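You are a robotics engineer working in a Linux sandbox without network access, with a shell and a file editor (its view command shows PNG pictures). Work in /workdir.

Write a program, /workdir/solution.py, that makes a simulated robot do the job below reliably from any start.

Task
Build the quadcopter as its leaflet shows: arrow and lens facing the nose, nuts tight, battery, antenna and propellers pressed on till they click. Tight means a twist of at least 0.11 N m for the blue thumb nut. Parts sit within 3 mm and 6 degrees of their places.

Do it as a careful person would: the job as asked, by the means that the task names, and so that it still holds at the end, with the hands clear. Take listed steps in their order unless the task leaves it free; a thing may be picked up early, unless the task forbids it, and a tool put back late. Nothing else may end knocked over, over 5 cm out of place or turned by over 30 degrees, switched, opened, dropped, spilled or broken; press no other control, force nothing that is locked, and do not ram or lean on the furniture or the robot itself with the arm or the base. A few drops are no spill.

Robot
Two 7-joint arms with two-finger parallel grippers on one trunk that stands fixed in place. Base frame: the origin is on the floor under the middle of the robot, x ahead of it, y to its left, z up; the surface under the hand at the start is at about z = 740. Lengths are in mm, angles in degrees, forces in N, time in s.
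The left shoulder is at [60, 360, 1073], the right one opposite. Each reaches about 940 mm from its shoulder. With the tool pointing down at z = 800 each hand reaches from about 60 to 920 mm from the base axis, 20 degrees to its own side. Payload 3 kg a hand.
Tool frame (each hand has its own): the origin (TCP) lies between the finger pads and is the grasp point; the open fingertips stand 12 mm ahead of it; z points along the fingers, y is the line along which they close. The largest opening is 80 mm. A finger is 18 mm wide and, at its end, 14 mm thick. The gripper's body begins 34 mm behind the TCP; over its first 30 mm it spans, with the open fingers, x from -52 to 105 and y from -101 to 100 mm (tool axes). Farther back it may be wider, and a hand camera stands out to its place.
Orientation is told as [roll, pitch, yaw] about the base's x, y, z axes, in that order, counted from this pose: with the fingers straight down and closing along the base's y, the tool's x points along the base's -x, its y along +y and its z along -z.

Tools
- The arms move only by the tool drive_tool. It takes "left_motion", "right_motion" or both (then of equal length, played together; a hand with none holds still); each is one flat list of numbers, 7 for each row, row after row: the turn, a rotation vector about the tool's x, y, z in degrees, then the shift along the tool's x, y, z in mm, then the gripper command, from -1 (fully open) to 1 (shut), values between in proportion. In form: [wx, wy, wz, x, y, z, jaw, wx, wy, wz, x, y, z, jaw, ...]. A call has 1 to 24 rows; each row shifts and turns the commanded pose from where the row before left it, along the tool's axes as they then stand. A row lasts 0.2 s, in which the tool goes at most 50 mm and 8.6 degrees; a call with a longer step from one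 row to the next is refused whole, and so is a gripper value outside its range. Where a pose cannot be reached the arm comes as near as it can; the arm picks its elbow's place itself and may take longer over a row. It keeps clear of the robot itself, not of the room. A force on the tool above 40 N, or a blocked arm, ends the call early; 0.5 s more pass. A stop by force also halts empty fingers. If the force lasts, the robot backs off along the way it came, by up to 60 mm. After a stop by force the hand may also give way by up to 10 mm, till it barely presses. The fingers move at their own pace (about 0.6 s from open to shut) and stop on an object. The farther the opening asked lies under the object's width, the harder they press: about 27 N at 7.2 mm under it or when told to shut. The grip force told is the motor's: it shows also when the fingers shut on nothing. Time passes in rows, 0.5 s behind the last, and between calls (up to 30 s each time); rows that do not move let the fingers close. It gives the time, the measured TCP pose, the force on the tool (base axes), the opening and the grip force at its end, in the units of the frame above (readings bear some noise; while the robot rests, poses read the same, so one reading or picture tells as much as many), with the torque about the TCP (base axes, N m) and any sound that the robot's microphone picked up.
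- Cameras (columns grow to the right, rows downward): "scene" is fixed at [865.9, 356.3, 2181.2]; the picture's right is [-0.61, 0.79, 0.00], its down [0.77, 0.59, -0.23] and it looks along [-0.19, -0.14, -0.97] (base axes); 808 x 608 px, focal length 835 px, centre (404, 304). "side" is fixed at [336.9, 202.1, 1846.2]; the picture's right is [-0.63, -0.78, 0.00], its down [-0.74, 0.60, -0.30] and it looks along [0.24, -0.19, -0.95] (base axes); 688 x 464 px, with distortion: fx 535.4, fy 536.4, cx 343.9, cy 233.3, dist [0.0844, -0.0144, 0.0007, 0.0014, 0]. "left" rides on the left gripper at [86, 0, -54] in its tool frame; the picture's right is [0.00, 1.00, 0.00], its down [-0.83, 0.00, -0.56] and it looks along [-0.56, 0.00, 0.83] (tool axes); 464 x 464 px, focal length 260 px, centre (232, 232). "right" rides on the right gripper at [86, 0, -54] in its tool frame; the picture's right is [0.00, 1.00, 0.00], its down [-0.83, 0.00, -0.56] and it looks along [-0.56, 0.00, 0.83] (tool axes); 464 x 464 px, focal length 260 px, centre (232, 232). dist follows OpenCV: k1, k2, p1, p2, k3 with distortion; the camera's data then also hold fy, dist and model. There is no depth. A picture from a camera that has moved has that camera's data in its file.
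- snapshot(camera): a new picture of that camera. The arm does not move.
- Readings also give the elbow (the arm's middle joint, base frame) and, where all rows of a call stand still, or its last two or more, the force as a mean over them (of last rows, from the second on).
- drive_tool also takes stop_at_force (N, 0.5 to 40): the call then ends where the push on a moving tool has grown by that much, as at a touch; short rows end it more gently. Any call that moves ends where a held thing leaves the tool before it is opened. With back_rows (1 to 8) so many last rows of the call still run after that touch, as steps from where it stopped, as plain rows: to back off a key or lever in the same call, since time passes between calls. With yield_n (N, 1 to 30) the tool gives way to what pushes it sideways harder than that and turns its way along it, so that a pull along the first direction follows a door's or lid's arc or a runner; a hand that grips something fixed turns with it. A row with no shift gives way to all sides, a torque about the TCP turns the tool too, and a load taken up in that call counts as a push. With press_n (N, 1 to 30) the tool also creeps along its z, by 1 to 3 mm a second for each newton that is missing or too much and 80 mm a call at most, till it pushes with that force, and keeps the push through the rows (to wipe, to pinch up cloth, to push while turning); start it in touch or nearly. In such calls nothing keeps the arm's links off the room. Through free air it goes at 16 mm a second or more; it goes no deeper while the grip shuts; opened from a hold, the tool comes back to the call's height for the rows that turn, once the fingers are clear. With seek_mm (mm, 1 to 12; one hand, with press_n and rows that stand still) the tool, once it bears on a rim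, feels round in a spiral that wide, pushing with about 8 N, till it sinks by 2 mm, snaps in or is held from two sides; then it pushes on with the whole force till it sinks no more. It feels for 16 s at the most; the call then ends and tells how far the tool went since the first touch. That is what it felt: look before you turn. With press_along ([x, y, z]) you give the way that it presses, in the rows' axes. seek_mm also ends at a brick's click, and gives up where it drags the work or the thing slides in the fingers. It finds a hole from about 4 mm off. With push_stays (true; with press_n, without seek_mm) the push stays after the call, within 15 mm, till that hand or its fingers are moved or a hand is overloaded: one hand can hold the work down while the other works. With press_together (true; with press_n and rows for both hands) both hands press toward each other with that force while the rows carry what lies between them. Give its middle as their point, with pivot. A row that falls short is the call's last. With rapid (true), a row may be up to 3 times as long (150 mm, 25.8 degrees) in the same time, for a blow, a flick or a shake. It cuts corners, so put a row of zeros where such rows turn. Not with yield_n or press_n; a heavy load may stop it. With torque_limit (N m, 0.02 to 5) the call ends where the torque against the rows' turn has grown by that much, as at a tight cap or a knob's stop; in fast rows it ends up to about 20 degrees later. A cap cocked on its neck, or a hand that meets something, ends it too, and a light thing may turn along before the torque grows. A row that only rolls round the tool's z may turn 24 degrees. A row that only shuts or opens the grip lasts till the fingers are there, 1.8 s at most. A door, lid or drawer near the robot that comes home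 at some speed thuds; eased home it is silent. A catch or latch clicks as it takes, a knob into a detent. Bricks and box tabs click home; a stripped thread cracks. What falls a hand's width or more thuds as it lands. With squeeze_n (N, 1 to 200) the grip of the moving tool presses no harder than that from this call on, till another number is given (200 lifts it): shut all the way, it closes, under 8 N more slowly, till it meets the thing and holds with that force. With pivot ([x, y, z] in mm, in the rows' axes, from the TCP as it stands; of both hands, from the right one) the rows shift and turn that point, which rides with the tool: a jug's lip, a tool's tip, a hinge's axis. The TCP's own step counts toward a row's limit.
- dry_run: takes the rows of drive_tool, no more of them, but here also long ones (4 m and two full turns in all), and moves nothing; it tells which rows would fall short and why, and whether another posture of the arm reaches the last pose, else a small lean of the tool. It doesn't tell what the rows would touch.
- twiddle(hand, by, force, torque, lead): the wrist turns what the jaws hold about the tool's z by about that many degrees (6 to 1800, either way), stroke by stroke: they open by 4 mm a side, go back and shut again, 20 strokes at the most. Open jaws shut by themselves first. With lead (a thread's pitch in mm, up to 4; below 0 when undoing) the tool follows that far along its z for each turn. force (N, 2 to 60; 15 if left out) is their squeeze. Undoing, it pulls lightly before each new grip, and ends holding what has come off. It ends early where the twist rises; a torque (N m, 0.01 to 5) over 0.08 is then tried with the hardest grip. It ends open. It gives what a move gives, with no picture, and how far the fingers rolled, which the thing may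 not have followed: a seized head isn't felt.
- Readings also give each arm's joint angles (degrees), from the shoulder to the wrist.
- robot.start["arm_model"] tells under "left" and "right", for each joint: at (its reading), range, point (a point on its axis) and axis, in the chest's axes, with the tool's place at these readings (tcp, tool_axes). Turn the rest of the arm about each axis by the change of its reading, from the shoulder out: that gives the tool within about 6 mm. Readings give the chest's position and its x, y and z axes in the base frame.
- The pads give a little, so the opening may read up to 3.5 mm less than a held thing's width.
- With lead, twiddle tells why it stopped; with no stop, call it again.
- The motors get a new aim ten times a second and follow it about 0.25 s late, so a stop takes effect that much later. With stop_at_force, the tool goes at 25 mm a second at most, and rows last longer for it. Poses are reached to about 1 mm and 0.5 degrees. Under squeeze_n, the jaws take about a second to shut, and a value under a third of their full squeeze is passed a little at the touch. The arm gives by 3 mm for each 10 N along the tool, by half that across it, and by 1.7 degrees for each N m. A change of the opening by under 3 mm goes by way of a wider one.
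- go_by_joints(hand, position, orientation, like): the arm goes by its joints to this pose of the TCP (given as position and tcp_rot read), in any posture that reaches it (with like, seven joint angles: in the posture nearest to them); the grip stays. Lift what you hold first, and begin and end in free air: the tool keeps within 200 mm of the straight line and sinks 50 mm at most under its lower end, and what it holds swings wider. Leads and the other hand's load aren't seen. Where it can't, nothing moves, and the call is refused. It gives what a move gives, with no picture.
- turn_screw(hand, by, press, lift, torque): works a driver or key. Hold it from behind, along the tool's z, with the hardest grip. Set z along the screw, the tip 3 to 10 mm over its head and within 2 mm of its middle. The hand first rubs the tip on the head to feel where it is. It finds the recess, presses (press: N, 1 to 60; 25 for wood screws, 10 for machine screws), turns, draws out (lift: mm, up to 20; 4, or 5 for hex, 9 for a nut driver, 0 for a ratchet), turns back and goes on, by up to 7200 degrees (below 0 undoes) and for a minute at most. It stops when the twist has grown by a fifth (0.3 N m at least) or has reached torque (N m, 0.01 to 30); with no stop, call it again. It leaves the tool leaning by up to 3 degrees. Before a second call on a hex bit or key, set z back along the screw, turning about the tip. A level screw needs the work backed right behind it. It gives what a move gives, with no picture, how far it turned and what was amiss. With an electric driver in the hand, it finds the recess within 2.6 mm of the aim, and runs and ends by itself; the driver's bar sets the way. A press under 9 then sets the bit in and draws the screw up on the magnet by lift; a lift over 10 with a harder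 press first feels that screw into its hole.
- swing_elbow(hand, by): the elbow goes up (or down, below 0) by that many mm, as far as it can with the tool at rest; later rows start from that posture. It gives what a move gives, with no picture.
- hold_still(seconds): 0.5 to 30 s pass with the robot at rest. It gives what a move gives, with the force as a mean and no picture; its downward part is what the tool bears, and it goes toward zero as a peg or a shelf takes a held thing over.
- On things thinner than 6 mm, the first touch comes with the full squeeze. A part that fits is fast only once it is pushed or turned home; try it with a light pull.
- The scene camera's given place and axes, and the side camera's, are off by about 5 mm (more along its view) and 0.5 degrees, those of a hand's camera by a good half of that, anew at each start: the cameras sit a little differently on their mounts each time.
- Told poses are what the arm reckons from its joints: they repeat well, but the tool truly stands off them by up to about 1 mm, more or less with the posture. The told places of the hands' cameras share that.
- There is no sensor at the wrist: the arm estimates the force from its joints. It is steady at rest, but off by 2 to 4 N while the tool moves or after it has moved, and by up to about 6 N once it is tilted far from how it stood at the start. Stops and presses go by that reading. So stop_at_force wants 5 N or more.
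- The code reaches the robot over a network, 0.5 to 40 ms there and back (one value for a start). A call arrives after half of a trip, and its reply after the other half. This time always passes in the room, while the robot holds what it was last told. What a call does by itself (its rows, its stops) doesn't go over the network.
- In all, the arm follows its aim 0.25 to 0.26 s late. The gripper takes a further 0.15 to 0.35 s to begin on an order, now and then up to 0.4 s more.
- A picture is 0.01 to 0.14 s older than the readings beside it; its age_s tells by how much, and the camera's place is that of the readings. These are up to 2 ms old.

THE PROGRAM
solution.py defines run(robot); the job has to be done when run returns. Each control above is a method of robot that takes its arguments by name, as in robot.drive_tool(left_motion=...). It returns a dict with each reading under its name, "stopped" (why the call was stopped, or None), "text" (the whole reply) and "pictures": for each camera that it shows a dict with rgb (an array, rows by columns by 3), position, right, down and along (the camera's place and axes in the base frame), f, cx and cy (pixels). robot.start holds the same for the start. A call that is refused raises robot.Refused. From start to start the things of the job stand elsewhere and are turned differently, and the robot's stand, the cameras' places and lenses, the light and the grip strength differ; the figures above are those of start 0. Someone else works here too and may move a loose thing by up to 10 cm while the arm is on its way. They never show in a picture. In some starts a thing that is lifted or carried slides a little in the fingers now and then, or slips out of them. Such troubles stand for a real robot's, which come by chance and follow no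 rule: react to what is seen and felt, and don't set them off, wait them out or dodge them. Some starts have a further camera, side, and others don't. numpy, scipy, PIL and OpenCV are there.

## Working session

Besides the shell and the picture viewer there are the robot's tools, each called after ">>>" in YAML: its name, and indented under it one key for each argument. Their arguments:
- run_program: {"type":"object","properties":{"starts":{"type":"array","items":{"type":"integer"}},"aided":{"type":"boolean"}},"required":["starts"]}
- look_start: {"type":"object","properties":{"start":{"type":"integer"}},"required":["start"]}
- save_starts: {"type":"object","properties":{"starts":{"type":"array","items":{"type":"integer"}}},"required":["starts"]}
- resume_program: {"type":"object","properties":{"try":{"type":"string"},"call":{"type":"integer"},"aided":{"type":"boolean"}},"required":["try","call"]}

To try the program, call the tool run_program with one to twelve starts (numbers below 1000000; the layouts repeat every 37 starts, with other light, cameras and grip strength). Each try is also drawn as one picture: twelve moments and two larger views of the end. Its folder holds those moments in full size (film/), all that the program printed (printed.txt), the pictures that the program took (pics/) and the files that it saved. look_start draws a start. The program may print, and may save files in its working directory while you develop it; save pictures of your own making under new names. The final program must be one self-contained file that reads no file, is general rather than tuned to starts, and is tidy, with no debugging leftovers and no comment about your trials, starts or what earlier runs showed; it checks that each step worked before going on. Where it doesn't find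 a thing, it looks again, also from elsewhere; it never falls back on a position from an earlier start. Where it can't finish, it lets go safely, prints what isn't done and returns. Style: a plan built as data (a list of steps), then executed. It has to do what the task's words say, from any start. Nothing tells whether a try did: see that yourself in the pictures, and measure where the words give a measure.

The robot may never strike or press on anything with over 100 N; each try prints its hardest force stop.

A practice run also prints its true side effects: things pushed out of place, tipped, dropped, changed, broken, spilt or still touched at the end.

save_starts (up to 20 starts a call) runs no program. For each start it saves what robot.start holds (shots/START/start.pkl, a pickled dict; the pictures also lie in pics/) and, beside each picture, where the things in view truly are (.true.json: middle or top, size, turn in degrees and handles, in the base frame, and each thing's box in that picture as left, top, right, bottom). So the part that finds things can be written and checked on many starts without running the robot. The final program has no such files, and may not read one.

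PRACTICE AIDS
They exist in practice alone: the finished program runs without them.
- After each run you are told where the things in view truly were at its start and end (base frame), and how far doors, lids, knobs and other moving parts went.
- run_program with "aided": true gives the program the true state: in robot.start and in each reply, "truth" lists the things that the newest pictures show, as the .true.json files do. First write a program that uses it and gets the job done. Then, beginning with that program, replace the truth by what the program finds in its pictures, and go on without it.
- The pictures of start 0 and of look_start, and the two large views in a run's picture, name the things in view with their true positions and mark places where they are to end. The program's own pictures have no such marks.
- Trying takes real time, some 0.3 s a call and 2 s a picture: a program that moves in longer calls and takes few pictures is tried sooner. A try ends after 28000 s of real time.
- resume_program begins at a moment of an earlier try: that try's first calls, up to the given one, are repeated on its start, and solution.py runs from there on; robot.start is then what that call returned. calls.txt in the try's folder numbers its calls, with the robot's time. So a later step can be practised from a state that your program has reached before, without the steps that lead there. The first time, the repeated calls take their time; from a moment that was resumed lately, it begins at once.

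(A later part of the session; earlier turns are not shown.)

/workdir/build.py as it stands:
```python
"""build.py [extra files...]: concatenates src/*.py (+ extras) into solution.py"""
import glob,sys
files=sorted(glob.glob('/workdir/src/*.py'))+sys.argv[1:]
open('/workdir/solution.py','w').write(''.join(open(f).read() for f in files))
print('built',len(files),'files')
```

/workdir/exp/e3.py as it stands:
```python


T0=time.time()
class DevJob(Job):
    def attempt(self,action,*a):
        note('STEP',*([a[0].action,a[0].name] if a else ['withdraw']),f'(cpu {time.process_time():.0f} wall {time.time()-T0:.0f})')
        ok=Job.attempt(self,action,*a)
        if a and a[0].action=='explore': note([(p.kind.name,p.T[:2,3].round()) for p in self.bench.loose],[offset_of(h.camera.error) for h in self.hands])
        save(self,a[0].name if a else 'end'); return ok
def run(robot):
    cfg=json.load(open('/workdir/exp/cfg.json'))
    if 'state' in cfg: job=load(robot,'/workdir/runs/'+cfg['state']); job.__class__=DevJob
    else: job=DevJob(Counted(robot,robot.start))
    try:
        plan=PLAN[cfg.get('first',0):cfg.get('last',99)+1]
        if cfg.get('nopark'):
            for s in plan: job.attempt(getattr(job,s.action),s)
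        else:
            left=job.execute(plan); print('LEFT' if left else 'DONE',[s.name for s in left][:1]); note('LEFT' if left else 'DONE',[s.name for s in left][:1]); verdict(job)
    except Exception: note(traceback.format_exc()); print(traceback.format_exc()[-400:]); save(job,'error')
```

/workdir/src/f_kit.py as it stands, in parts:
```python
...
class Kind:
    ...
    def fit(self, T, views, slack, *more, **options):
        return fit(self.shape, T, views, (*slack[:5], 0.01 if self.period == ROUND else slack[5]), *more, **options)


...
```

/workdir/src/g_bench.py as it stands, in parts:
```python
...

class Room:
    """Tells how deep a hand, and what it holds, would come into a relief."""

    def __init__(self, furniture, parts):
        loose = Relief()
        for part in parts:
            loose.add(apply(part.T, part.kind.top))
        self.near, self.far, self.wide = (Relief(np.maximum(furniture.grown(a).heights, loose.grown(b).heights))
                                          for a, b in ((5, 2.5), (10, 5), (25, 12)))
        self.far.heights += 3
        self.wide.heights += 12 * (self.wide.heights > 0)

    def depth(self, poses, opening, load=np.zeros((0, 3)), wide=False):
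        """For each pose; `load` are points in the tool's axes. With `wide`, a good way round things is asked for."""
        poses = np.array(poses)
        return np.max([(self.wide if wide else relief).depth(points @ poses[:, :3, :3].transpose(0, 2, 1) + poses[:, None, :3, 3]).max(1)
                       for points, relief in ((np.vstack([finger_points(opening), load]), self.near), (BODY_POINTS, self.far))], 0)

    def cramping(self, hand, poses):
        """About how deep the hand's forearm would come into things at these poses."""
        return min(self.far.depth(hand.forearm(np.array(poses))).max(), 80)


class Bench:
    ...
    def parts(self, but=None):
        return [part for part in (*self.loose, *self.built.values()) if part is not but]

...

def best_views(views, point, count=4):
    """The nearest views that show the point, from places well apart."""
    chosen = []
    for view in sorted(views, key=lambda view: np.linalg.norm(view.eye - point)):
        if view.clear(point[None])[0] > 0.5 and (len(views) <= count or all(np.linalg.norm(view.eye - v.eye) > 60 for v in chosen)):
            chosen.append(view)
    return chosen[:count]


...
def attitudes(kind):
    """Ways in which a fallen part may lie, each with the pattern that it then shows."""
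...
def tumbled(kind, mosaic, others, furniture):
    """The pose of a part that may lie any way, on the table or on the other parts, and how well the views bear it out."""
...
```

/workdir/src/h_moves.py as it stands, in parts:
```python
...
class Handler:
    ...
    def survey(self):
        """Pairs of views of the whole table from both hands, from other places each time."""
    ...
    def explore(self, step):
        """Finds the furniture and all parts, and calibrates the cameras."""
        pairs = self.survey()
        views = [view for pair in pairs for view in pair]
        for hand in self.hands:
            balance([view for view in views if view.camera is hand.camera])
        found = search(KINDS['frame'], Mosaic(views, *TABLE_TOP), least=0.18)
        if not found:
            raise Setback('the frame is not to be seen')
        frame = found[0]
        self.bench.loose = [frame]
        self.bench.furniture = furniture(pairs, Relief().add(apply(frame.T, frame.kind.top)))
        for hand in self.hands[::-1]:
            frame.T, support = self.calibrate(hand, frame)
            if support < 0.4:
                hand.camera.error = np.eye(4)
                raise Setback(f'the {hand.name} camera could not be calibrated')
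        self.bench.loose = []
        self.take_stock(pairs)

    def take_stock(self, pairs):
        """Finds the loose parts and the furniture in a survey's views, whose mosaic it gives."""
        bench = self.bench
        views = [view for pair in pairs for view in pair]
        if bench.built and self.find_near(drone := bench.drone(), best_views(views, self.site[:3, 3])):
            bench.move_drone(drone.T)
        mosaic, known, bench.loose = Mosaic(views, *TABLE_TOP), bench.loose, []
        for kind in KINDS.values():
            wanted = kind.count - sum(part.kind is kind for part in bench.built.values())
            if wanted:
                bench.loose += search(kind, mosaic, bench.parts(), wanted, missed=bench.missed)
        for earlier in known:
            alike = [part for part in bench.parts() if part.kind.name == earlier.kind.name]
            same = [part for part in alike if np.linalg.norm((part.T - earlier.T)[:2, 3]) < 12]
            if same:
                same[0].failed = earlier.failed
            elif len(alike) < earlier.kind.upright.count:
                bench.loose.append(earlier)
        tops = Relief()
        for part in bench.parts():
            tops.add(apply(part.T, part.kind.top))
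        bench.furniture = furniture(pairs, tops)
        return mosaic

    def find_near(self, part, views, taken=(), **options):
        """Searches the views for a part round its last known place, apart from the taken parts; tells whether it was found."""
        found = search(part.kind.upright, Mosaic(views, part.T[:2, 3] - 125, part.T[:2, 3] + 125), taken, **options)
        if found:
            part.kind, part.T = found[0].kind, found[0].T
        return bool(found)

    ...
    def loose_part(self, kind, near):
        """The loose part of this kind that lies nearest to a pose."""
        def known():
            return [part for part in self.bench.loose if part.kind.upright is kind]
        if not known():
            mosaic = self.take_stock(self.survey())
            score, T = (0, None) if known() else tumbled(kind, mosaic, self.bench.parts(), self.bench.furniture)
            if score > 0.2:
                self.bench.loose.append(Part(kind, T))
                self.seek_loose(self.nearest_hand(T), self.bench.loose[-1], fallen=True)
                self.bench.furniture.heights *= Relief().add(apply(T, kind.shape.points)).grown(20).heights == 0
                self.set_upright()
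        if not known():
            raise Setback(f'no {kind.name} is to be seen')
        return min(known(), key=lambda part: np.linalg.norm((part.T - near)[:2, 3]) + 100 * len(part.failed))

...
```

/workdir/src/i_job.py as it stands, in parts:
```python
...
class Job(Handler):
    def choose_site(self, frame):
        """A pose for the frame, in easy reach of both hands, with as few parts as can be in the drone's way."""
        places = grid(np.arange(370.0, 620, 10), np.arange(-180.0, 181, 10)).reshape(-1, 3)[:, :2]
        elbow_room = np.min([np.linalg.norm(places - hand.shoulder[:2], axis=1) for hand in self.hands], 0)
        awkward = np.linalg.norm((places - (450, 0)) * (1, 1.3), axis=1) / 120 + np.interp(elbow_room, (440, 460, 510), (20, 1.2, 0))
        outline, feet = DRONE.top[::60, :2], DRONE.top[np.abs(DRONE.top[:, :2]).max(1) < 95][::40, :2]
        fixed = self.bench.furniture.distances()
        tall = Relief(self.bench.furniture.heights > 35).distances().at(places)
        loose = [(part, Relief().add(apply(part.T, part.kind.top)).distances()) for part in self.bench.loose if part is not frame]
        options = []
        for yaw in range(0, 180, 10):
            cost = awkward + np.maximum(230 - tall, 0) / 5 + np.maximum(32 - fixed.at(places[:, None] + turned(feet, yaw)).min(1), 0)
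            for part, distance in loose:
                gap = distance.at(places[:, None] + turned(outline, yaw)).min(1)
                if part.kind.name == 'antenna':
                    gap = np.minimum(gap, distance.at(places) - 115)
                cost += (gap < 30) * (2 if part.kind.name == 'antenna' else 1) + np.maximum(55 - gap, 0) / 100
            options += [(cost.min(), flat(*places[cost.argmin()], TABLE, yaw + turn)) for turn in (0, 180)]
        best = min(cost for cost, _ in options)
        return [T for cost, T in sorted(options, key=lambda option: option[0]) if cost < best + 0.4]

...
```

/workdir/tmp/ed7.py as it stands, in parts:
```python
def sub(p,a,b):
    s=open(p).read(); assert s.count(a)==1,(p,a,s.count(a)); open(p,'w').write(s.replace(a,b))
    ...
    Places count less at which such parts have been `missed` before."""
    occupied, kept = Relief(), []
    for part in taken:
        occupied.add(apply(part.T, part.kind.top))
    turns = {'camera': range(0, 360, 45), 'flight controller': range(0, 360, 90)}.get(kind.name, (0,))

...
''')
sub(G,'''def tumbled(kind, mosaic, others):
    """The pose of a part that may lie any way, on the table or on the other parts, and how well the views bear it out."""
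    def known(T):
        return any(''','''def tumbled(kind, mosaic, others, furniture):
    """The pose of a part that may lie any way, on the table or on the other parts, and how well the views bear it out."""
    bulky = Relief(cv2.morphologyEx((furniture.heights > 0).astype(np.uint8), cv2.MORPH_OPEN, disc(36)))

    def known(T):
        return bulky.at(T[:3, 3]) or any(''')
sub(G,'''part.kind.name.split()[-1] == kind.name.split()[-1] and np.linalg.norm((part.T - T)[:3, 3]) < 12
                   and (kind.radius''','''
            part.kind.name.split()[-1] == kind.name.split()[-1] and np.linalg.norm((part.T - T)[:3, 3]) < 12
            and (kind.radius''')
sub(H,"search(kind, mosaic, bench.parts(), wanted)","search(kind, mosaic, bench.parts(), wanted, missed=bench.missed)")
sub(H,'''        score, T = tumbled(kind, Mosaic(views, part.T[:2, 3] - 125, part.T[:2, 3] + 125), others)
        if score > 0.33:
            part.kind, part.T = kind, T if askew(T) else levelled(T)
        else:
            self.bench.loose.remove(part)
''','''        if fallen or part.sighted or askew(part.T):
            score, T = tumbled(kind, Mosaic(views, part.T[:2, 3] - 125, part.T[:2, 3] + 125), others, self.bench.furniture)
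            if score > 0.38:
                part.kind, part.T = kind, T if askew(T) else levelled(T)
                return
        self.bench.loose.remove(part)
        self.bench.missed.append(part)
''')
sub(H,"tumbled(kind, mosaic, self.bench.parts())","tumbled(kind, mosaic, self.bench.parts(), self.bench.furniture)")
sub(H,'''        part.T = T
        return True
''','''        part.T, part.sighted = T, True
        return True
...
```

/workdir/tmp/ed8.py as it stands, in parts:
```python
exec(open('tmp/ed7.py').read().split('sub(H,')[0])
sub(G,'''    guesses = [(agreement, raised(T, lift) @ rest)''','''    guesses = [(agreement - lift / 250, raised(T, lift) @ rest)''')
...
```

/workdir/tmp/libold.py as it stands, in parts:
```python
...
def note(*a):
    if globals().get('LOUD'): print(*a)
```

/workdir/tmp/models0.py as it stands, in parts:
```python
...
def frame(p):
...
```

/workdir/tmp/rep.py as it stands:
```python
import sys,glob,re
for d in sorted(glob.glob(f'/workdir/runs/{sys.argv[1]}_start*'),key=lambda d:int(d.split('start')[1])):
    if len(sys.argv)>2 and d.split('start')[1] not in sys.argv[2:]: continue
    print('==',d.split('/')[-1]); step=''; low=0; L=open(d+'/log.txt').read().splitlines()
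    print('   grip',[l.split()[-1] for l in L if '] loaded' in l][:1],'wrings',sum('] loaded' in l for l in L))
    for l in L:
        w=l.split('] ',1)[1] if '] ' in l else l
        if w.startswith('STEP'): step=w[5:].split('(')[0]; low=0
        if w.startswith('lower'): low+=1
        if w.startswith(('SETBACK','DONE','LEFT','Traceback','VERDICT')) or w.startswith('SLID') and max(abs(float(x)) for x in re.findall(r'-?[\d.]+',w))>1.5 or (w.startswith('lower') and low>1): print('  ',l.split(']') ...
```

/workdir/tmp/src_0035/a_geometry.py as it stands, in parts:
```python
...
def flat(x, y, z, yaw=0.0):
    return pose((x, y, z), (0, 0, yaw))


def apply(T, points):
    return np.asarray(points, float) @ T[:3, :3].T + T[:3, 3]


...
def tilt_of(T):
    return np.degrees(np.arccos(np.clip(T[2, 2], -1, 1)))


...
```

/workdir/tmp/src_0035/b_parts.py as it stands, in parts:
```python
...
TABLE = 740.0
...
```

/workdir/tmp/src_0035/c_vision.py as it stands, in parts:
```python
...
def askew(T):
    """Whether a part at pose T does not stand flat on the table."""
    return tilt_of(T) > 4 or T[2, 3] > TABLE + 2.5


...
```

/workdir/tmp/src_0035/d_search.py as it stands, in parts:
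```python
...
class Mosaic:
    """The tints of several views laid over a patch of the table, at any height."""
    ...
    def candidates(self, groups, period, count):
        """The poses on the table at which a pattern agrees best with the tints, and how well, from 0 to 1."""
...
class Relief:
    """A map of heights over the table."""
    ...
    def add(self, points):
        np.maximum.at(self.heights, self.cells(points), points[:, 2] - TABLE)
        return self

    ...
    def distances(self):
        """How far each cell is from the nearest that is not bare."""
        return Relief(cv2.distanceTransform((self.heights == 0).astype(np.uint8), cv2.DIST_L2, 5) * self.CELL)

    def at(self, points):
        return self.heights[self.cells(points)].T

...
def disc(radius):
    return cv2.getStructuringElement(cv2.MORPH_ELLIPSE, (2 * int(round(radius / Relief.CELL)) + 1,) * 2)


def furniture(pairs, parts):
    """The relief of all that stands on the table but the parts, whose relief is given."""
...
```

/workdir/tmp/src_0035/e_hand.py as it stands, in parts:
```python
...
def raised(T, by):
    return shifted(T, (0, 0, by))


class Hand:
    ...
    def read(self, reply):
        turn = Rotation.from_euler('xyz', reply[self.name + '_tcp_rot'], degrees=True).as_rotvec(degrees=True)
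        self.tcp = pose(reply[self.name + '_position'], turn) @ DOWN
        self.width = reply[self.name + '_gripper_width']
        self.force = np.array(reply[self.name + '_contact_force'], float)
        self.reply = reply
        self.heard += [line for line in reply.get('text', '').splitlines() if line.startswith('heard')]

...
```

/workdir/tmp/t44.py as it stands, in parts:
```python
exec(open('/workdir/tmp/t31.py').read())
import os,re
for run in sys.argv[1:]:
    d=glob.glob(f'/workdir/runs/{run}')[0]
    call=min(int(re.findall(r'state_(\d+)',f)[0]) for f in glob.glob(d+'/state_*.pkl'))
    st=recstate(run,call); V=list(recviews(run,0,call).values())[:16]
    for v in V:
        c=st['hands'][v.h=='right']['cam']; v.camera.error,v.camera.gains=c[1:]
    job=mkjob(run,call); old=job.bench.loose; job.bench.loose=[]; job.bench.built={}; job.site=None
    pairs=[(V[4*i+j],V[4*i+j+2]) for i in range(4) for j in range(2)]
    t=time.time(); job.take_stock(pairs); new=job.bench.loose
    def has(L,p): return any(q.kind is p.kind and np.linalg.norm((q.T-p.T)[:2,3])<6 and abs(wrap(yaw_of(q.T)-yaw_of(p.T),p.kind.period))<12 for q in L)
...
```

```bash
cd /workdir && cat > tmp/ed9.py <<'EOF'
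exec(open('tmp/ed7.py').read().split('sub(H,')[0])
s=open(G).read(); a=s.index('def tumbled(')
open(G,'w').write(s[:a]+'''def tumbled(kind, mosaic, others, furniture):
    """The pose of a part that may lie any way, on the table or on the other parts, and how well the views bear it out."""
    bulky, tops = Relief(cv2.morphologyEx((furniture.heights > 0).astype(np.uint8), cv2.MORPH_OPEN, disc(36))), relief_of(others)

    def taken(T):
        points = apply(T, kind.shape.points)
        return bulky.at(T[:3, 3]) or (tops.at(points) > np.maximum(points[:, 2] - TABLE + 3, 12)).mean() > 0.4 or any(
            part.kind.name.split()[-1] == kind.name.split()[-1] and np.linalg.norm((part.T - T)[:3, 3]) < 12
            and (kind.radius < 30 or abs(part.T[:3, 0] @ T[:3, 0]) > 0.97) for part in others)

    def sunk(T):
        return max(TABLE - apply(T, kind.shape.points)[:, 2].min(), 0)

    def refined(T, agreement, slack, reaches, limit):
        around = [part.thing for part in others if np.linalg.norm((part.T - T)[:2, 3]) < part.kind.radius + kind.radius]
        T, support = kind.fit(raised(T, sunk(T)), best_views(mosaic.views, T[:3, 3]), slack, around, reaches, limit)
        return support * max(agreement, 0) ** 0.5 * np.interp(sunk(T), (2, 12), (1, 0)) * (not taken(T)), T, agreement
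    guesses = [(agreement - lift / 250, raised(T, lift) @ rest) for (rest, groups), lift in itertools.product(attitudes(kind), (0, 10, 22, 36))
               for T, agreement in mosaic.candidates({name: points + (0, 0, lift) for name, points in groups.items()}, 360, 4)]
    found = []
    for agreement, T in sorted(guesses, key=lambda guess: -guess[0]):
        if len(found) < 100 and sum(np.linalg.norm((T - other)[:2, 3]) < 40 for _, other, _ in found) < 45 and not taken(T):
            found += [refined(T @ flat(0, 0, 0, turn), agreement, (6, 6, 6, 15, 15, 15), (8, 5, 3, 2), 120)
                      for turn in (range(0, 360, 90) if kind.name in ('camera', 'flight controller') and T[2, 2] > 0.99 else (0,))]
    found = [refined(T, agreement, (4, 4, 4, 10, 10, 10), (4, 2.5, 1.5), 400) for _, T, agreement in sorted(found, key=lambda r: -r[0])[:8]]
    note('tumbled', kind.name, [(round(s, 2), round(a, 2), T[:3, 3].round(), round(tilt_of(T))) for s, T, a in sorted(found, key=lambda r: -r[0])[:3]])
    return max(found, key=lambda result: result[0] + 0.06 * (not askew(result[1])), default=(0, None))[:2]
''')
sub(G,'''class Room:''','''def relief_of(parts):
    relief = Relief()
    for part in parts:
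        relief.add(apply(part.T, part.kind.top))
    return relief


class Room:''')
sub(G,'''        loose = Relief()
        for part in parts:
            loose.add(apply(part.T, part.kind.top))
''','''        loose = relief_of(parts)
''')
sub(G,'''    occupied, kept = Relief(), []
    for part in taken:
        occupied.add(apply(part.T, part.kind.top))
''','''    occupied, kept = relief_of(taken), []
''')
sub(H,'''        tops = Relief()
        for part in bench.parts():
            tops.add(apply(part.T, part.kind.top))
        bench.furniture = furniture(pairs, tops)
''','''        bench.furniture = furniture(pairs, relief_of(bench.parts()))
''')
sub(H,"furniture(pairs, Relief().add(apply(frame.T, frame.kind.top)))","furniture(pairs, relief_of(found))")
sub(J,"Relief().add(apply(part.T, part.kind.top)).distances())","relief_of([part]).distances())")
EOF
python tmp/ed9.py; python tmp/t46.py | tail -7; grep -n "def askew" -A4 src/*.py
```

```text
tumbled camera [(np.float64(0.7), 0.77, array([ 584., -223.,  750.]), 89), (np.float64(0.66), 0.66, array([ 584., -223.,  750.]), 89), (np.float64(0.56), 0.7, array([ 603., -207.,  749.]), 78)]
0.6994655064207923 [ 583.58 -223.13  749.96 -102.85  -36.5  -103.49] 5.6079490184783936
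16
tumbled camera [(np.float64(0.57), 0.89, array([ 756., -521.,  763.]), 103), (np.float64(0.4), 0.92, array([ 834., -466.,  763.]), 58), (np.float64(0.36), 0.91, array([ 845., -484.,  765.]), 117)]
0.5667806022400628 [ 755.61 -520.89  762.85  -78.39   76.62   56.12] 29.243923902511597
tumbled red arm [(np.float64(0.47), 0.7, array([384., -48., 761.]), 94), (np.float64(0.44), 0.64, array([384., -48., 761.]), 94), (np.float64(0.43), 0.58, array([384., -48., 761.]), 94)]
14.405502796173096 0.47053523963333527 [384.05 -48.   760.63  36.32 105.58  94.94]
src/c_vision.py:187:def askew(T):
src/c_vision.py-188-    """Whether a part at pose T does not stand flat on the table."""
src/c_vision.py-189-    return tilt_of(T) > 4 or T[2, 3] > TABLE + 2.5
src/c_vision.py-190-
src/c_vision.py-191-
```

```bash
cd /workdir && cat > tmp/ed10.py <<'EOF'
exec(open('tmp/ed7.py').read().split('sub(H,')[0])
sub(H,'''            mosaic = self.take_stock(self.survey())
            score, T = (0, None) if known() else tumbled(kind, mosaic, self.bench.parts(), self.bench.furniture)
            if score > 0.2:
''','''            views = self.take_stock(self.survey())
        missed = sorted((part for part in self.bench.missed if part.kind.upright is kind), key=lambda part: part.sighted)
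        if missed and not known():
            score, T = tumbled(kind, mosaic_round(views, missed[-1].T, 230), self.bench.parts(), self.bench.furniture)
            if score > 0.2:
''')
sub(H,"Mosaic(views, part.T[:2, 3] - 125, part.T[:2, 3] + 125), others","mosaic_round(views, part.T), others")
sub(H,"Mosaic(views, part.T[:2, 3] - 125, part.T[:2, 3] + 125), taken","mosaic_round(views, part.T), taken")
sub(H,"in a survey's views, whose mosaic it gives.","in a survey's views, which it gives.")
sub(H,"        return mosaic\n","        return views\n")
sub(G,'''def best_views(''','''def mosaic_round(views, T, reach=125):
    return Mosaic(views, T[:2, 3] - reach, T[:2, 3] + reach)


def best_views(''')
EOF
python tmp/ed10.py && echo '{"drop":0.0,"cap":1400}' > exp/cfg.json && python build.py exp/dev.py exp/e3.py && python tmp/t44.py 040_start11
```

```text
built 11 files
040_start11 17 17 27s gone [('camera', array([ 664., -637.,   94.]))] new [('camera', array([ 919., -177.,  -90.]))]
```

>>> run_program:
  starts: [15,17,19,20,22,23]
  aided: true

```text
start 15: the program ran to its end; ended at 987 s after 616 calls; force stops 0; side effects: none; picture: runs/042_start15/film.png
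truly, at the start (base frame, mm): carbon frame middle [647.0, 56.0, 766.0], turned -70.0 degrees; red motor arm middle [431.0, 172.0, 760.0], turned -103.0 degrees; silver motor arm middle [606.0, 488.0, 760.0], turned -1.0 degrees; red motor arm middle [881.0, 333.0, 760.0], turned 74.0 degrees; silver motor arm middle [634.0, 316.0, 760.0], turned 30.0 degrees; green power board middle [703.0, 209.0, 748.0], turned 84.0 degrees; blue flight controller middle [668.0, 412.0, 744.0], turned -52.0 degrees; white camera middle [690.0, -136.0, 754.0], turned -88.0 degrees; green canopy middle [780.0, 418.0, 750.0], turned -89.0 degrees; orange propeller middle [460.0, 29.0, 745.0], turned 162.0 degrees; green propeller middle [443.0, -90.0, 745.0], turned 60.0 degrees; orange propeller middle [579.0, -227.0, 745.0], turned 53.0 degrees; green propeller middle [424.0, -267.0, 745.0], turned -61.0 degrees; blue thumb nut middle [730.0, -90.0, 746.0], turned -73.0 degrees; blue thumb nut middle [747.0, -408.0, 746.0], turned 157.0 degrees; yellow banded battery middle [687.0, -211.0, 753.0], turned -146.0 degrees
truly, at the end (base frame, mm): carbon frame middle [570.0, 41.0, 766.0], turned -125.0 degrees; red motor arm middle [559.0, 112.0, 760.0], turned 100.0 degrees; silver motor arm middle [645.0, 52.0, 760.0], turned 10.0 degrees; red motor arm middle [585.0, -34.0, 760.0], turned -80.0 degrees; silver motor arm middle [499.0, 25.0, 760.0], turned -168.0 degrees; green power board middle [572.0, 40.0, 760.0], turned 55.0 degrees; blue flight controller middle [572.0, 40.0, 764.0], turned -125.0 degrees; white camera middle [511.0, 82.0, 758.0], turned -125.0 degrees; green canopy middle [572.0, 40.0, 770.0], turned -126.0 degrees; orange propeller middle [551.0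, 157.0, 777.0], turned -80.0 degrees; green propeller middle [454.0, 16.0, 777.0], turned 11.0 degrees; orange propeller middle [593.0, -79.0, 777.0], turned -79.0 degrees; green propeller middle [690.0, 60.0, 777.0], turned 10.0 degrees; blue thumb nut middle [536.0, 65.0, 781.0], turned -72.0 degrees; blue thumb nut middle [608.0, 14.0, 781.0], turned 88.0 degrees; yellow banded battery middle [572.0, 40.0, 788.0], turned -125.0 degrees
DONE []
VERDICT ['antenna:unseen']

start 17: the program ran to its end; ended at 1028 s after 627 calls; force stops 0; side effects: none; picture: runs/042_start17/film.png
truly, at the start (base frame, mm): carbon frame middle [666.0, 133.0, 766.0], turned -95.0 degrees; red motor arm middle [447.0, 138.0, 760.0], turned 63.0 degrees; silver motor arm middle [519.0, 362.0, 760.0], turned 0.0 degrees; red motor arm middle [585.0, 454.0, 760.0], turned 39.0 degrees; silver motor arm middle [541.0, 291.0, 760.0], turned 4.0 degrees; green power board middle [712.0, 233.0, 748.0], turned -83.0 degrees; blue flight controller middle [702.0, 441.0, 744.0], turned -13.0 degrees; white camera middle [644.0, -162.0, 754.0], turned -179.0 degrees; green canopy middle [689.0, 358.0, 750.0], turned -93.0 degrees; orange propeller middle [687.0, -70.0, 745.0], turned 91.0 degrees; green propeller middle [561.0, -221.0, 745.0], turned 109.0 degrees; orange propeller middle [392.0, -91.0, 745.0], turned 69.0 degrees; green propeller middle [365.0, -208.0, 745.0], turned 47.0 degrees; blue thumb nut middle [603.0, -132.0, 746.0], turned -46.0 degrees; blue thumb nut middle [850.0, -230.0, 746.0], turned 10.0 degrees; yellow banded battery middle [562.0, -12.0, 753.0], turned -124.0 degrees
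truly, at the end (base frame, mm): carbon frame middle [439.0, -1.0, 766.0], turned -91.0 degrees; red motor arm middle [388.0, 51.0, 760.0], turned 135.0 degrees; silver motor arm middle [494.0, 50.0, 760.0], turned 44.0 degrees; red motor arm middle [493.0, -54.0, 760.0], turned -45.0 degrees; silver motor arm middle [388.0, -54.0, 760.0], turned -134.0 degrees; green power board middle [441.0, -1.0, 760.0], turned -91.0 degrees; blue flight controller middle [441.0, -1.0, 764.0], turned -91.0 degrees; white camera middle [366.0, 0.0, 758.0], turned -91.0 degrees; green canopy middle [441.0, -1.0, 770.0], turned -91.0 degrees; orange propeller middle [356.0, 83.0, 777.0], turned 135.0 degrees; green propeller middle [527.0, 81.0, 777.0], turned -136.0 degrees; orange propeller middle [525.0, -86.0, 777.0], turned 135.0 degrees; green propeller middle [356.0, -87.0, 777.0], turned 46.0 degrees; blue thumb nut middle [397.0, -1.0, 781.0], turned -94.0 degrees; blue thumb nut middle [485.0, -2.0, 781.0], turned -100.0 degrees; yellow banded battery middle [441.0, -1.0, 788.0], turned -91.0 degrees
Setback: the silver arm is not where it was
DONE []
VERDICT ['antenna:unseen']

start 19: the program ran to its end; ended at 1090 s after 662 calls; force stops 0; side effects: none; picture: runs/042_start19/film.png
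truly, at the start (base frame, mm): carbon frame middle [720.0, 8.0, 766.0], turned -11.0 degrees; red motor arm middle [541.0, -30.0, 760.0], turned 53.0 degrees; silver motor arm middle [528.0, 242.0, 760.0], turned -2.0 degrees; red motor arm middle [580.0, 342.0, 760.0], turned 52.0 degrees; silver motor arm middle [554.0, 453.0, 760.0], turned 23.0 degrees; green power board middle [742.0, 177.0, 748.0], turned 168.0 degrees; blue flight controller middle [769.0, 466.0, 744.0], turned 23.0 degrees; white camera middle [571.0, -167.0, 754.0], turned -175.0 degrees; green canopy middle [766.0, 322.0, 750.0], turned 65.0 degrees; orange propeller middle [457.0, -164.0, 745.0], turned -72.0 degrees; green propeller middle [445.0, 73.0, 745.0], turned 83.0 degrees; orange propeller middle [854.0, -303.0, 745.0], turned 175.0 degrees; green propeller middle [447.0, -377.0, 745.0], turned -176.0 degrees; blue thumb nut middle [739.0, -279.0, 746.0], turned 106.0 degrees; blue thumb nut middle [530.0, -225.0, 746.0], turned -39.0 degrees; yellow banded battery middle [649.0, -120.0, 753.0], turned -90.0 degrees
truly, at the end (base frame, mm): carbon frame middle [489.0, 51.0, 766.0], turned -102.0 degrees; red motor arm middle [532.0, -11.0, 760.0], turned -57.0 degrees; silver motor arm middle [429.0, 10.0, 760.0], turned -147.0 degrees; red motor arm middle [450.0, 112.0, 760.0], turned 125.0 degrees; silver motor arm middle [553.0, 93.0, 760.0], turned 34.0 degrees; green power board middle [492.0, 51.0, 760.0], turned -102.0 degrees; blue flight controller middle [492.0, 52.0, 764.0], turned -102.0 degrees; white camera middle [418.0, 66.0, 758.0], turned -102.0 degrees; green canopy middle [492.0, 51.0, 770.0], turned 78.0 degrees; orange propeller middle [423.0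, 150.0, 777.0], turned -55.0 degrees; green propeller middle [391.0, -15.0, 777.0], turned 33.0 degrees; orange propeller middle [557.0, -49.0, 777.0], turned 123.0 degrees; green propeller middle [591.0, 118.0, 777.0], turned -145.0 degrees; blue thumb nut middle [535.0, 42.0, 781.0], turned 10.0 degrees; blue thumb nut middle [448.0, 60.0, 781.0], turned -52.0 degrees; yellow banded battery middle [492.0, 51.0, 788.0], turned 78.0 degrees
Setback: the red arm is not where it was
DONE []
VERDICT ['antenna:unseen']

start 20: the program ran to its end; ended at 1030 s after 631 calls; force stops 1, the hardest at 40 N; side effects: none; picture: runs/042_start20/film.png
truly, at the start (base frame, mm): carbon frame middle [700.0, 64.0, 766.0], turned -86.0 degrees; red motor arm middle [531.0, 183.0, 760.0], turned 86.0 degrees; silver motor arm middle [577.0, 291.0, 760.0], turned -4.0 degrees; red motor arm middle [546.0, 364.0, 760.0], turned -169.0 degrees; silver motor arm middle [876.0, 328.0, 760.0], turned -86.0 degrees; green power board middle [761.0, 183.0, 748.0], turned -87.0 degrees; blue flight controller middle [747.0, 425.0, 744.0], turned -53.0 degrees; white camera middle [706.0, -49.0, 754.0], turned 70.0 degrees; green canopy middle [730.0, 282.0, 750.0], turned -114.0 degrees; orange propeller middle [642.0, -164.0, 745.0], turned -166.0 degrees; green propeller middle [623.0, -309.0, 745.0], turned 87.0 degrees; orange propeller middle [516.0, -50.0, 745.0], turned -103.0 degrees; green propeller middle [483.0, -408.0, 745.0], turned -137.0 degrees; blue thumb nut middle [718.0, -427.0, 746.0], turned -78.0 degrees; blue thumb nut middle [774.0, -37.0, 746.0], turned -179.0 degrees; yellow banded battery middle [837.0, -379.0, 753.0], turned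 -9.0 degrees
truly, at the end (base frame, mm): carbon frame middle [510.0, 30.0, 766.0], turned -104.0 degrees; red motor arm middle [473.0, 92.0, 760.0], turned 123.0 degrees; silver motor arm middle [449.0, -10.0, 760.0], turned -147.0 degrees; red motor arm middle [551.0, -34.0, 760.0], turned -58.0 degrees; silver motor arm middle [576.0, 67.0, 760.0], turned 31.0 degrees; green power board middle [512.0, 30.0, 760.0], turned -104.0 degrees; blue flight controller middle [512.0, 30.0, 764.0], turned -104.0 degrees; white camera middle [440.0, 47.0, 758.0], turned -104.0 degrees; green canopy middle [512.0, 30.0, 770.0], turned -104.0 degrees; orange propeller middle [575.0, -73.0, 777.0], turned 122.0 degrees; green propeller middle [410.0, -34.0, 777.0], turned -147.0 degrees; orange propeller middle [448.0, 131.0, 777.0], turned 123.0 degrees; green propeller middle [615.0, 91.0, 777.0], turned 31.0 degrees; blue thumb nut middle [555.0, 18.0, 781.0], turned -165.0 degrees; blue thumb nut middle [470.0, 40.0, 781.0], turned -149.0 degrees; yellow banded battery middle [512.0, 30.0, 788.0], turned 76.0 degrees
DONE []
VERDICT ['antenna:unseen']

start 22: the program ran to its end; ended at 1143 s after 723 calls; force stops 0; side effects: none; picture: runs/042_start22/film.png
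truly, at the start (base frame, mm): carbon frame middle [676.0, 89.0, 766.0], turned -86.0 degrees; red motor arm middle [529.0, 158.0, 760.0], turned 85.0 degrees; silver motor arm middle [805.0, 149.0, 760.0], turned 80.0 degrees; red motor arm middle [545.0, 453.0, 760.0], turned -10.0 degrees; silver motor arm middle [877.0, 385.0, 760.0], turned 172.0 degrees; green power board middle [685.0, 341.0, 748.0], turned -93.0 degrees; blue flight controller middle [615.0, 216.0, 744.0], turned -167.0 degrees; white camera middle [794.0, 7.0, 754.0], turned 77.0 degrees; green canopy middle [723.0, 536.0, 750.0], turned 110.0 degrees; orange propeller middle [619.0, -117.0, 745.0], turned -4.0 degrees; green propeller middle [803.0, -152.0, 745.0], turned -86.0 degrees; orange propeller middle [445.0, -93.0, 745.0], turned 93.0 degrees; green propeller middle [853.0, -322.0, 745.0], turned 96.0 degrees; blue thumb nut middle [565.0, -16.0, 746.0], turned -91.0 degrees; blue thumb nut middle [677.0, 11.0, 746.0], turned -79.0 degrees; yellow banded battery middle [738.0, -62.0, 753.0], turned -27.0 degrees
truly, at the end (base frame, mm): carbon frame middle [549.0, 162.0, 766.0], turned -145.0 degrees; red motor arm middle [562.0, 234.0, 760.0], turned 82.0 degrees; silver motor arm middle [477.0, 172.0, 760.0], turned 172.0 degrees; red motor arm middle [539.0, 87.0, 760.0], turned -99.0 degrees; silver motor arm middle [624.0, 147.0, 760.0], turned -11.0 degrees; green power board middle [551.0, 160.0, 760.0], turned -145.0 degrees; blue flight controller middle [551.0, 160.0, 764.0], turned -145.0 degrees; white camera middle [508.0, 221.0, 758.0], turned -145.0 degrees; green canopy middle [551.0, 160.0, 770.0], turned 35.0 degrees; orange propeller middle [532.0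, 42.0, 777.0], turned 75.0 degrees; green propeller middle [432.0, 179.0, 777.0], turned -9.0 degrees; orange propeller middle [568.0, 279.0, 777.0], turned -98.0 degrees; green propeller middle [669.0, 138.0, 777.0], turned 169.0 degrees; blue thumb nut middle [525.0, 196.0, 781.0], turned -130.0 degrees; blue thumb nut middle [576.0, 124.0, 781.0], turned 166.0 degrees; yellow banded battery middle [551.0, 160.0, 788.0], turned 36.0 degrees
Setback: the antenna slipped out
DONE []
VERDICT ['antenna:unseen']

start 23: the program ran to its end; ended at 1109 s after 677 calls; force stops 0; side effects: none; picture: runs/042_start23/film.png
truly, at the start (base frame, mm): carbon frame middle [452.0, 115.0, 766.0], turned -59.0 degrees; red motor arm middle [581.0, 273.0, 760.0], turned -174.0 degrees; silver motor arm middle [625.0, 427.0, 760.0], turned -31.0 degrees; red motor arm middle [438.0, 271.0, 760.0], turned 170.0 degrees; silver motor arm middle [850.0, 371.0, 760.0], turned -92.0 degrees; green power board middle [639.0, 166.0, 748.0], turned 97.0 degrees; blue flight controller middle [634.0, 561.0, 744.0], turned -154.0 degrees; white camera middle [623.0, -207.0, 754.0], turned -117.0 degrees; green canopy middle [769.0, 537.0, 750.0], turned 117.0 degrees; orange propeller middle [341.0, -234.0, 745.0], turned 52.0 degrees; green propeller middle [843.0, -266.0, 745.0], turned 162.0 degrees; orange propeller middle [606.0, -64.0, 745.0], turned -26.0 degrees; green propeller middle [485.0, -288.0, 745.0], turned 120.0 degrees; blue thumb nut middle [487.0, -376.0, 746.0], turned 114.0 degrees; blue thumb nut middle [513.0, -132.0, 746.0], turned 100.0 degrees; yellow banded battery middle [686.0, 59.0, 753.0], turned 97.0 degrees
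truly, at the end (base frame, mm): carbon frame middle [431.0, 6.0, 766.0], turned -68.0 degrees; red motor arm middle [501.0, -21.0, 760.0], turned -22.0 degrees; silver motor arm middle [404.0, -62.0, 760.0], turned -111.0 degrees; red motor arm middle [364.0, 35.0, 760.0], turned 159.0 degrees; silver motor arm middle [461.0, 76.0, 760.0], turned 68.0 degrees; green power board middle [433.0, 8.0, 760.0], turned -68.0 degrees; blue flight controller middle [433.0, 8.0, 764.0], turned -69.0 degrees; white camera middle [362.0, -20.0, 758.0], turned -68.0 degrees; green canopy middle [433.0, 8.0, 770.0], turned -68.0 degrees; orange propeller middle [321.0, 52.0, 777.0], turned -21.0 degrees; green propeller middle [478.0, 118.0, 777.0], turned -112.0 degrees; orange propeller middle [544.0, -38.0, 777.0], turned -21.0 degrees; green propeller middle [388.0, -104.0, 777.0], turned -111.0 degrees; blue thumb nut middle [473.0, 23.0, 781.0], turned 7.0 degrees; blue thumb nut middle [392.0, -9.0, 781.0], turned 55.0 degrees; yellow banded battery middle [433.0, 8.0, 788.0], turned -68.0 degrees
Setback: the nut is not where it was
DONE []
VERDICT ['antenna:unseen']
```

```bash
cd /workdir && python tmp/rep.py 042
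```

```text
== 042_start15
   grip ['34.00'] wrings 6
   [92 159s] lay front right arm  | lower [-0.41 -0.18 -0. -0.13 0.1 0.32] [ 0. -0.2 4.4] False []
   [274 424s] lay camera  | lower [ 0.31 -0.07 0.44 -0.16 -0.01 0.15] [-0.9 -1.7 4.8] False []
   [615 987s] withdraw  | DONE []
   [616 987s] withdraw  | VERDICT ['antenna:unseen']
== 042_start17
   grip ['38.20'] wrings 6
   [169 287s] lay rear right arm  | SETBACK the silver arm is not where it was
   [626 1028s] withdraw  | DONE []
   [627 1028s] withdraw  | VERDICT ['antenna:unseen']
== 042_start19
   grip ['25.30'] wrings 7
   [44 92s] lay_out frame  | SETBACK the red arm is not where it was
   [264 429s] lay camera  | lower [-0.02 0.04 8.26 -0.15 0.08 0.29] [0.8 0.7 0.9] True []
   [275 443s] lay camera  | lower [ 0.32 -0.52 0.3 -0.12 0.07 0.31] [ 0.3 -0.4 4.5] False []
   [661 1090s] withdraw  | DONE []
   [662 1090s] withdraw  | VERDICT ['antenna:unseen']
== 042_start20
   grip ['25.40'] wrings 6
   [630 1030s] withdraw  | DONE []
   [631 1030s] withdraw  | VERDICT ['antenna:unseen']
== 042_start22
   grip ['23.50'] wrings 6
   [128 211s] lay front left arm  | lower [ 0.03 -0.26 0.18 0.17 -0.26 0.14] [ 1.3 -1.1 5.4] False []
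   [144 231s] lay rear left arm  | SLID [-0.17 0.02 0.35 0.2 2.91 0.1 ]
   [184 287s] lay rear right arm  | SLID [ 0.29 0.01 0.42 -0.07 -3.12 -0.02]
   [546 856s] click antenna  | SETBACK the antenna slipped out
   [672 1061s] click rear left propeller  | SLID [ 0.11 -0.04 0.34 0.13 0.03 6.06]
   [722 1143s] withdraw  | DONE []
   [723 1143s] withdraw  | VERDICT ['antenna:unseen']
== 042_start23
   grip ['33.80'] wrings 6
   [75 131s] lay front right arm  | lower [-0.26 0.19 -0.19 0.11 0.12 -0. ] [ 2.2 -1. 1.6] True []
   [256 411s] lay camera  | lower [ 0.16 -0.05 0.67 0.08 0.04 0.18] [-2.1 -1.1 6.7] False []
   [372 618s] screw rear nut  | SETBACK the nut is not where it was
   [676 1109s] withdraw  | DONE []
   [677 1109s] withdraw  | VERDICT ['antenna:unseen']
```

```bash
cd /workdir && ls runs/042_start20 | head; grep -n -i "force" runs/042_start20/calls.txt | grep -v stop_at_force | head -5; head -3 runs/042_start20/calls.txt | cut -c1-200; grep -n "40 N\|exceed\|above" runs/042_start20/log.txt | head; grep -E "\] (press|lower|touch|down|loaded|turned|shut|pushed)" runs/042_start20/log.txt | awk '{print}' | grep -E "[ \[]-?[2-9][0-9]\.[0-9]* ?\]" | head -20 | cut -c1-220
```

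```text
calls.txt
film
film.png
log.txt
pics
printed.txt
solution.py
state_119.pkl
state_141.pkl
state_178.pkl
1 1.4 s drive_tool
2 3.1 s drive_tool
3 3.2 s snapshot
154:[210 335s] down [ 0.14 0.36 -0.67 -0.21 0.09 0.21] [-1.4 1.8 2.3] stopped in row 5 (left hand): the force on the tool passed its limit at 40 N (the readings are from after the stop); the commanded pose is now the measured one
[419 709s] loaded [-0. 0.03 0.31 -0.01 -0.02 -0. ] [ 0.01 -0.29 20.05 0.21 -0.1 46.26] [-0.9 -0.4 5.8] 17.80 25.40
[431 730s] loaded [-0.01 0.03 0.05 -0. -0.02 -0. ] [-0.31 -0.38 21.22 -0.3 0.16 46.49] [-1.6 -2.4 4.9] 17.70 26.10
[441 744s] loaded [ 0.03 -0. 0.21 -0. 0.03 0. ] [ 0.24 0.18 19.67 0.17 -0.26 52.87] [ 1.1 -1.2 4.8] 17.70 26.30
[453 764s] loaded [ 0.02 -0.02 0.01 0.03 -0.01 -0. ] [-0.37 -0.66 20.82 -0.12 -0.14 53.62] [-1.1 -1.5 5.5] 17.70 26.00
[463 779s] loaded [-0.03 0.04 -0.01 -0.02 -0.03 -0. ] [ 0.1 -0.22 20.75 0.09 0.06 46.9 ] [-2.4 -3. 3.3] 17.40 25.60
[473 793s] loaded [ 0.03 -0.02 0.03 0.01 0.01 0. ] [ 0.13 0.03 20.72 0.06 0.14 53.63] [-2.2 -1.1 7.8] 17.80 25.60
```

```bash
cd /workdir && sed -n '/STEP click antenna/,/STEP click front right/p' runs/042_start22/log.txt | cut -c1-200 | grep -v '] drone'; echo; sed -n '/STEP lay camera/,/STEP lay canopy/p' runs/042_start19/log.txt | cut -c1-200
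```

```text
[535 839s] STEP click antenna (cpu 81 wall 1661)
[535 839s] fetch antenna [ 525.58 -326.33] 3.46 0.55 (0.27 right)
[537 844s] sight antenna [-0.02 0.34 -0.01 -0.03 0.01 -0. ] 0.83 0.83
[539 847s] sight antenna [-0.07 -0.32 0.49 -0.07 -0.02 -0. ] 0.85 0.88
[541 850s] down [-0.2 -0.83 -0.13 -0.03 -0.09 0. ] [-1.1 -1.1 0.9] None
[542 852s] shut 11.00 11.80 [-0.1 -0.1 1. ]
[543 852s] held [ 1.33 0.01 0.57 -0.7 0.16 0. ] 0.52 [-0.53 -0.16 24.56 0.22 -0.26 80. ]
[546 856s]  True
[546 856s] SETBACK the antenna slipped out
[549 860s] search antenna 0.55 [(0.83, False, array([611., 37.])), (0.15, True, array([615., 45.]))]
[549 860s] fetch antenna [610.56 36.55] inf 0 None
[549 860s] shift antenna left [ 23.39 -0. 14.77 15.69 -0. 179.32] 0.00 2.45
[552 871s] sight antenna [-0.04 -0.21 0.14 -0. 0.04 -1.26] 0.90 0.89
[554 874s] sight antenna [0.16 0.08 0.34 0. 0.06 0.04] 0.80 0.73
[556 877s] down [ 0.26 -0.35 -0.25 0.04 0. 0.25] [ 2.4 -0.3 0. ] None
[557 879s] shut 14.80 15.70 [ 2.2 -0.3 -0.1]
[558 879s] held [-0.23 0.61 0.59 -0.06 0.07 -2.11] 0.49 [ 23.89 0.61 14.3 -15.42 -0.16 -177.48]
[559 880s] place antenna (5.00 [680. -20. 740. 0. 0. 120.] [667.53 0.39 754.3 -5.09 -9.03 -57.99]) 401
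[561 884s] load [-0.08 -0.03 -0.02 0.02 0.28 0.05] 0.94 0.19 61
[563 888s] touch [-0.93 -0.08 0.63 0.23 0.08 0.29] [ 3. -2.1 2.2] None
[567 892s] sight antenna [ 0.06 -1.55 0.22 0. 0.06 0.81] 0.81 0.81
[567 892s] fetch antenna [681.84 -19.94] 7.07 0 (7.07 right)
[570 902s] sight antenna [-0.82 -0.81 -0. -0. -0.04 0.83] 0.92 0.91
[572 905s] sight antenna [ 0.1 0.28 0.4 -0. 0.02 -0.11] 0.81 0.77
[574 908s] down [ 0.41 -0.01 -0.01 0.22 -0.14 0.08] [ 0. -1.2 -0.5] None
[575 910s] shut 15.00 15.70 [ 0.6 -1.4 -0.4]
[576 910s] held [-0.06 -0.03 0.18 -0.01 -0. 0.12] 0.74 [27.42 -0.09 14.52 -0.18 43.86 -0.1 ]
[577 911s] place antenna (2.09 [660. 0. 740. 0. 0. 90.] [660.09 -6.29 795.67 34.45 -34.54 84.92]) 22
[579 917s] load [-0.02 0.01 0.05 0.1 -0.08 0. ] 0.87 0.16 139
[581 920s] touch [-0.26 -0.68 0.04 -0.16 -0.06 -0.14] [-1.6 0.1 5.1] None
[585 925s] sight antenna [-0.62 -0.12 0.2 -0.01 0.01 -0. ] 0.81 0.81
[585 925s] fetch antenna [660.8 -0.88] 1.07 0.55 (0.52 left)
[589 940s] sight antenna [ 1.04 0.4 -0.33 0.02 -0.01 -0. ] 0.88 0.87
[591 943s] sight antenna [ 0.15 -0.09 0.23 -0.02 -0.06 0. ] 0.90 0.90
[593 946s] down [-0.11 -0.24 -0.4 -0.06 0.06 0.16] [ 5.7 -1.9 -1.5] None
[594 948s] shut 11.00 11.80 [ 5.4 -1.4 -1.3]
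[595 948s] held [ 0.24 0.46 0.22 -0.54 -0.08 -0. ] 0.62 [ -0.39 -0.41 25.07 0.11 0.7 -160.16]
[598 951s] load [ 0.01 0.03 0.06 0.01 0.16 -0. ] 0.99 0.07 104
[600 953s] load [-0.05 0.01 -0.01 0.06 0.09 -0. ] 0.87 0.10 104
[601 955s] line [ 0.74 0.62 -0.08 0.2 -0.1 -0.08]
[602 956s] line [-0.28 0.33 -0.39 -0.24 -0.05 -0.08]
[603 958s] line [-0.15 -0.08 -0.18 0.17 -0.01 -0.08]
[604 961s] lower [ 0.59 0.63 0.41 0.08 -0.04 -0.08] [2.1 2.5 5.9] False ['heard: snap']
[605 961s] load [-0.07 -0.01 0.07 0.05 0.3 -0. ] 0.71 0.23 104
[609 965s] RESULT antenna [-0.01 -0.01 0.05 -0.31 -0.56 0. ] 0.90 153
[609 965s] SAVED antenna
[609 965s] STEP click front right propeller (cpu 90 wall 1836)

[234 385s] STEP lay camera (cpu 62 wall 590)
[234 385s] fetch camera [ 571.08 -170.92] 2.64 0.99 (0.19 right)
[237 393s] sight camera [ 0.39 -0.37 -0.02 0. -0.01 0.24] 0.95 0.95
[239 396s] sight camera [-0.13 0.03 0.52 -0. -0.02 0.19] 0.81 0.70
[241 400s] down [ 0.05 0.1 0.41 -0.1 0.04 -0.02] [ 1.4 0.7 -0.1] None
[242 401s] shut 21.40 21.70 [1.8 1. 0.1]
[243 401s] held [ 0.11 0.12 0.16 -0.02 -0.05 1.26] 0.50 [-0.14 -0.02 22.43 0.12 0.08 -1.24]
[246 406s] load [ 0.09 0.05 -0.08 -0.03 0.13 -0.14] 0.53 0.19 53
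[246 406s] drone [-0.28 0.05 0.77 0.17 0.04 0.15] 0.78 [ 0.64 0.74 0.61 -1. 0.94 0.89 0.94]
[248 408s] load [-0.08 0.06 0.01 -0. 0.19 -0.12] 0.71 0.20 53
[248 408s] drone [ 0.02 0. -0.09 -0.03 -0.01 -0.03] 0.75 [ 0.58 0.71 0.61 -1. 0.95 0.86 0.89]
[249 410s] line [ 0.16 0.31 0.54 -0.02 0.04 -0.19]
[250 411s] line [-0.38 -0.46 -0.86 0.38 -0.27 0.31]
[251 412s] line [ 0.1 0.29 0.04 -0.02 -0.06 -0.19]
[252 415s] lower [ 0.02 -0.12 8.34 -0.02 0.04 -0.19] [2.3 1.4 0.2] True []
[253 415s] load [ 0.05 -0.02 -0.05 0.02 0.04 -0.39] 0.79 0.20 53
[256 417s] load [ 0.05 0.06 -0.07 -0.02 0.18 -0.23] 0.52 0.24 53
[256 417s] drone [-0.16 -0.22 0.01 0.04 0.01 -0.01] 0.76 [ 0.6 0.74 0.58 -1. 0.9 0.87 0.94]
[258 419s] load [ 0.01 0.05 -0.04 -0.05 0.06 -0.16] 0.70 0.18 53
[258 419s] drone [-0. 0.07 -0.09 -0.01 -0.05 0.03] 0.74 [ 0.57 0.71 0.58 -1. 0.9 0.84 0.89]
[259 421s] line [ 0.38 0.15 -0.14 -0.05 0.08 0.29]
[260 422s] line [-0.4 -0.6 -0.34 -0.05 0.08 -0.21]
[261 424s] line [ 0.29 0.37 0.16 0.35 -0.23 -0.21]
[262 425s] line [-0.5 -0.65 0.16 -0.15 0.08 -0.21]
[263 427s] line [ 0.05 0.26 -0.34 -0.15 0.08 0.29]
[264 429s] lower [-0.02 0.04 8.26 -0.15 0.08 0.29] [0.8 0.7 0.9] True []
[265 429s] load [-0.01 0.01 -0.02 0.03 0.04 -0.39] 0.78 0.24 53
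[268 431s] load [ 0.08 0.03 -0.08 -0.02 0.09 -0.19] 0.52 0.16 53
[268 431s] drone [ 0.09 0.07 -0.09 -0.02 0.04 -0.04] 0.78 [ 0.63 0.72 0.64 -1. 0.89 0.88 0.94]
[270 433s] load [-0.08 0.06 0.01 0.01 0.25 0.02] 0.66 0.15 53
[270 433s] drone [-0.05 -0.04 -0.02 -0.01 -0.03 0.02] 0.74 [ 0.58 0.68 0.61 -1. 0.89 0.84 0.89]
[271 435s] line [ 0.52 -0.01 0.19 -0.02 -0.04 0.31]
[272 436s] line [ 0.42 -0.03 -0.61 -0.02 -0.04 -0.19]
[273 438s] line [-0.37 0.44 0.6 -0.02 -0.04 -0.19]
[274 440s] line [-0.19 -0.03 -0.1 -0.02 -0.04 0.31]
[275 443s] lower [ 0.32 -0.52 0.3 -0.12 0.07 0.31] [ 0.3 -0.4 4.5] False []
[276 443s] load [ 0.26 0.04 2.03 -0.13 -4.13 0.29] 0.24 3.47 53
[280 448s] drone [-0.08 -0. 0.38 0.05 0.01 -0.03] 0.76 [ 0.49 0.71 0.6 -1. 0.8 0.89 0.93 0.75]
[280 448s] RESULT camera [ 0.02 -0.1 0.19 0.44 0.15 -0.73] 0.75 121
[280 448s] SAVED camera
[280 448s] STEP lay canopy (cpu 66 wall 694)
```

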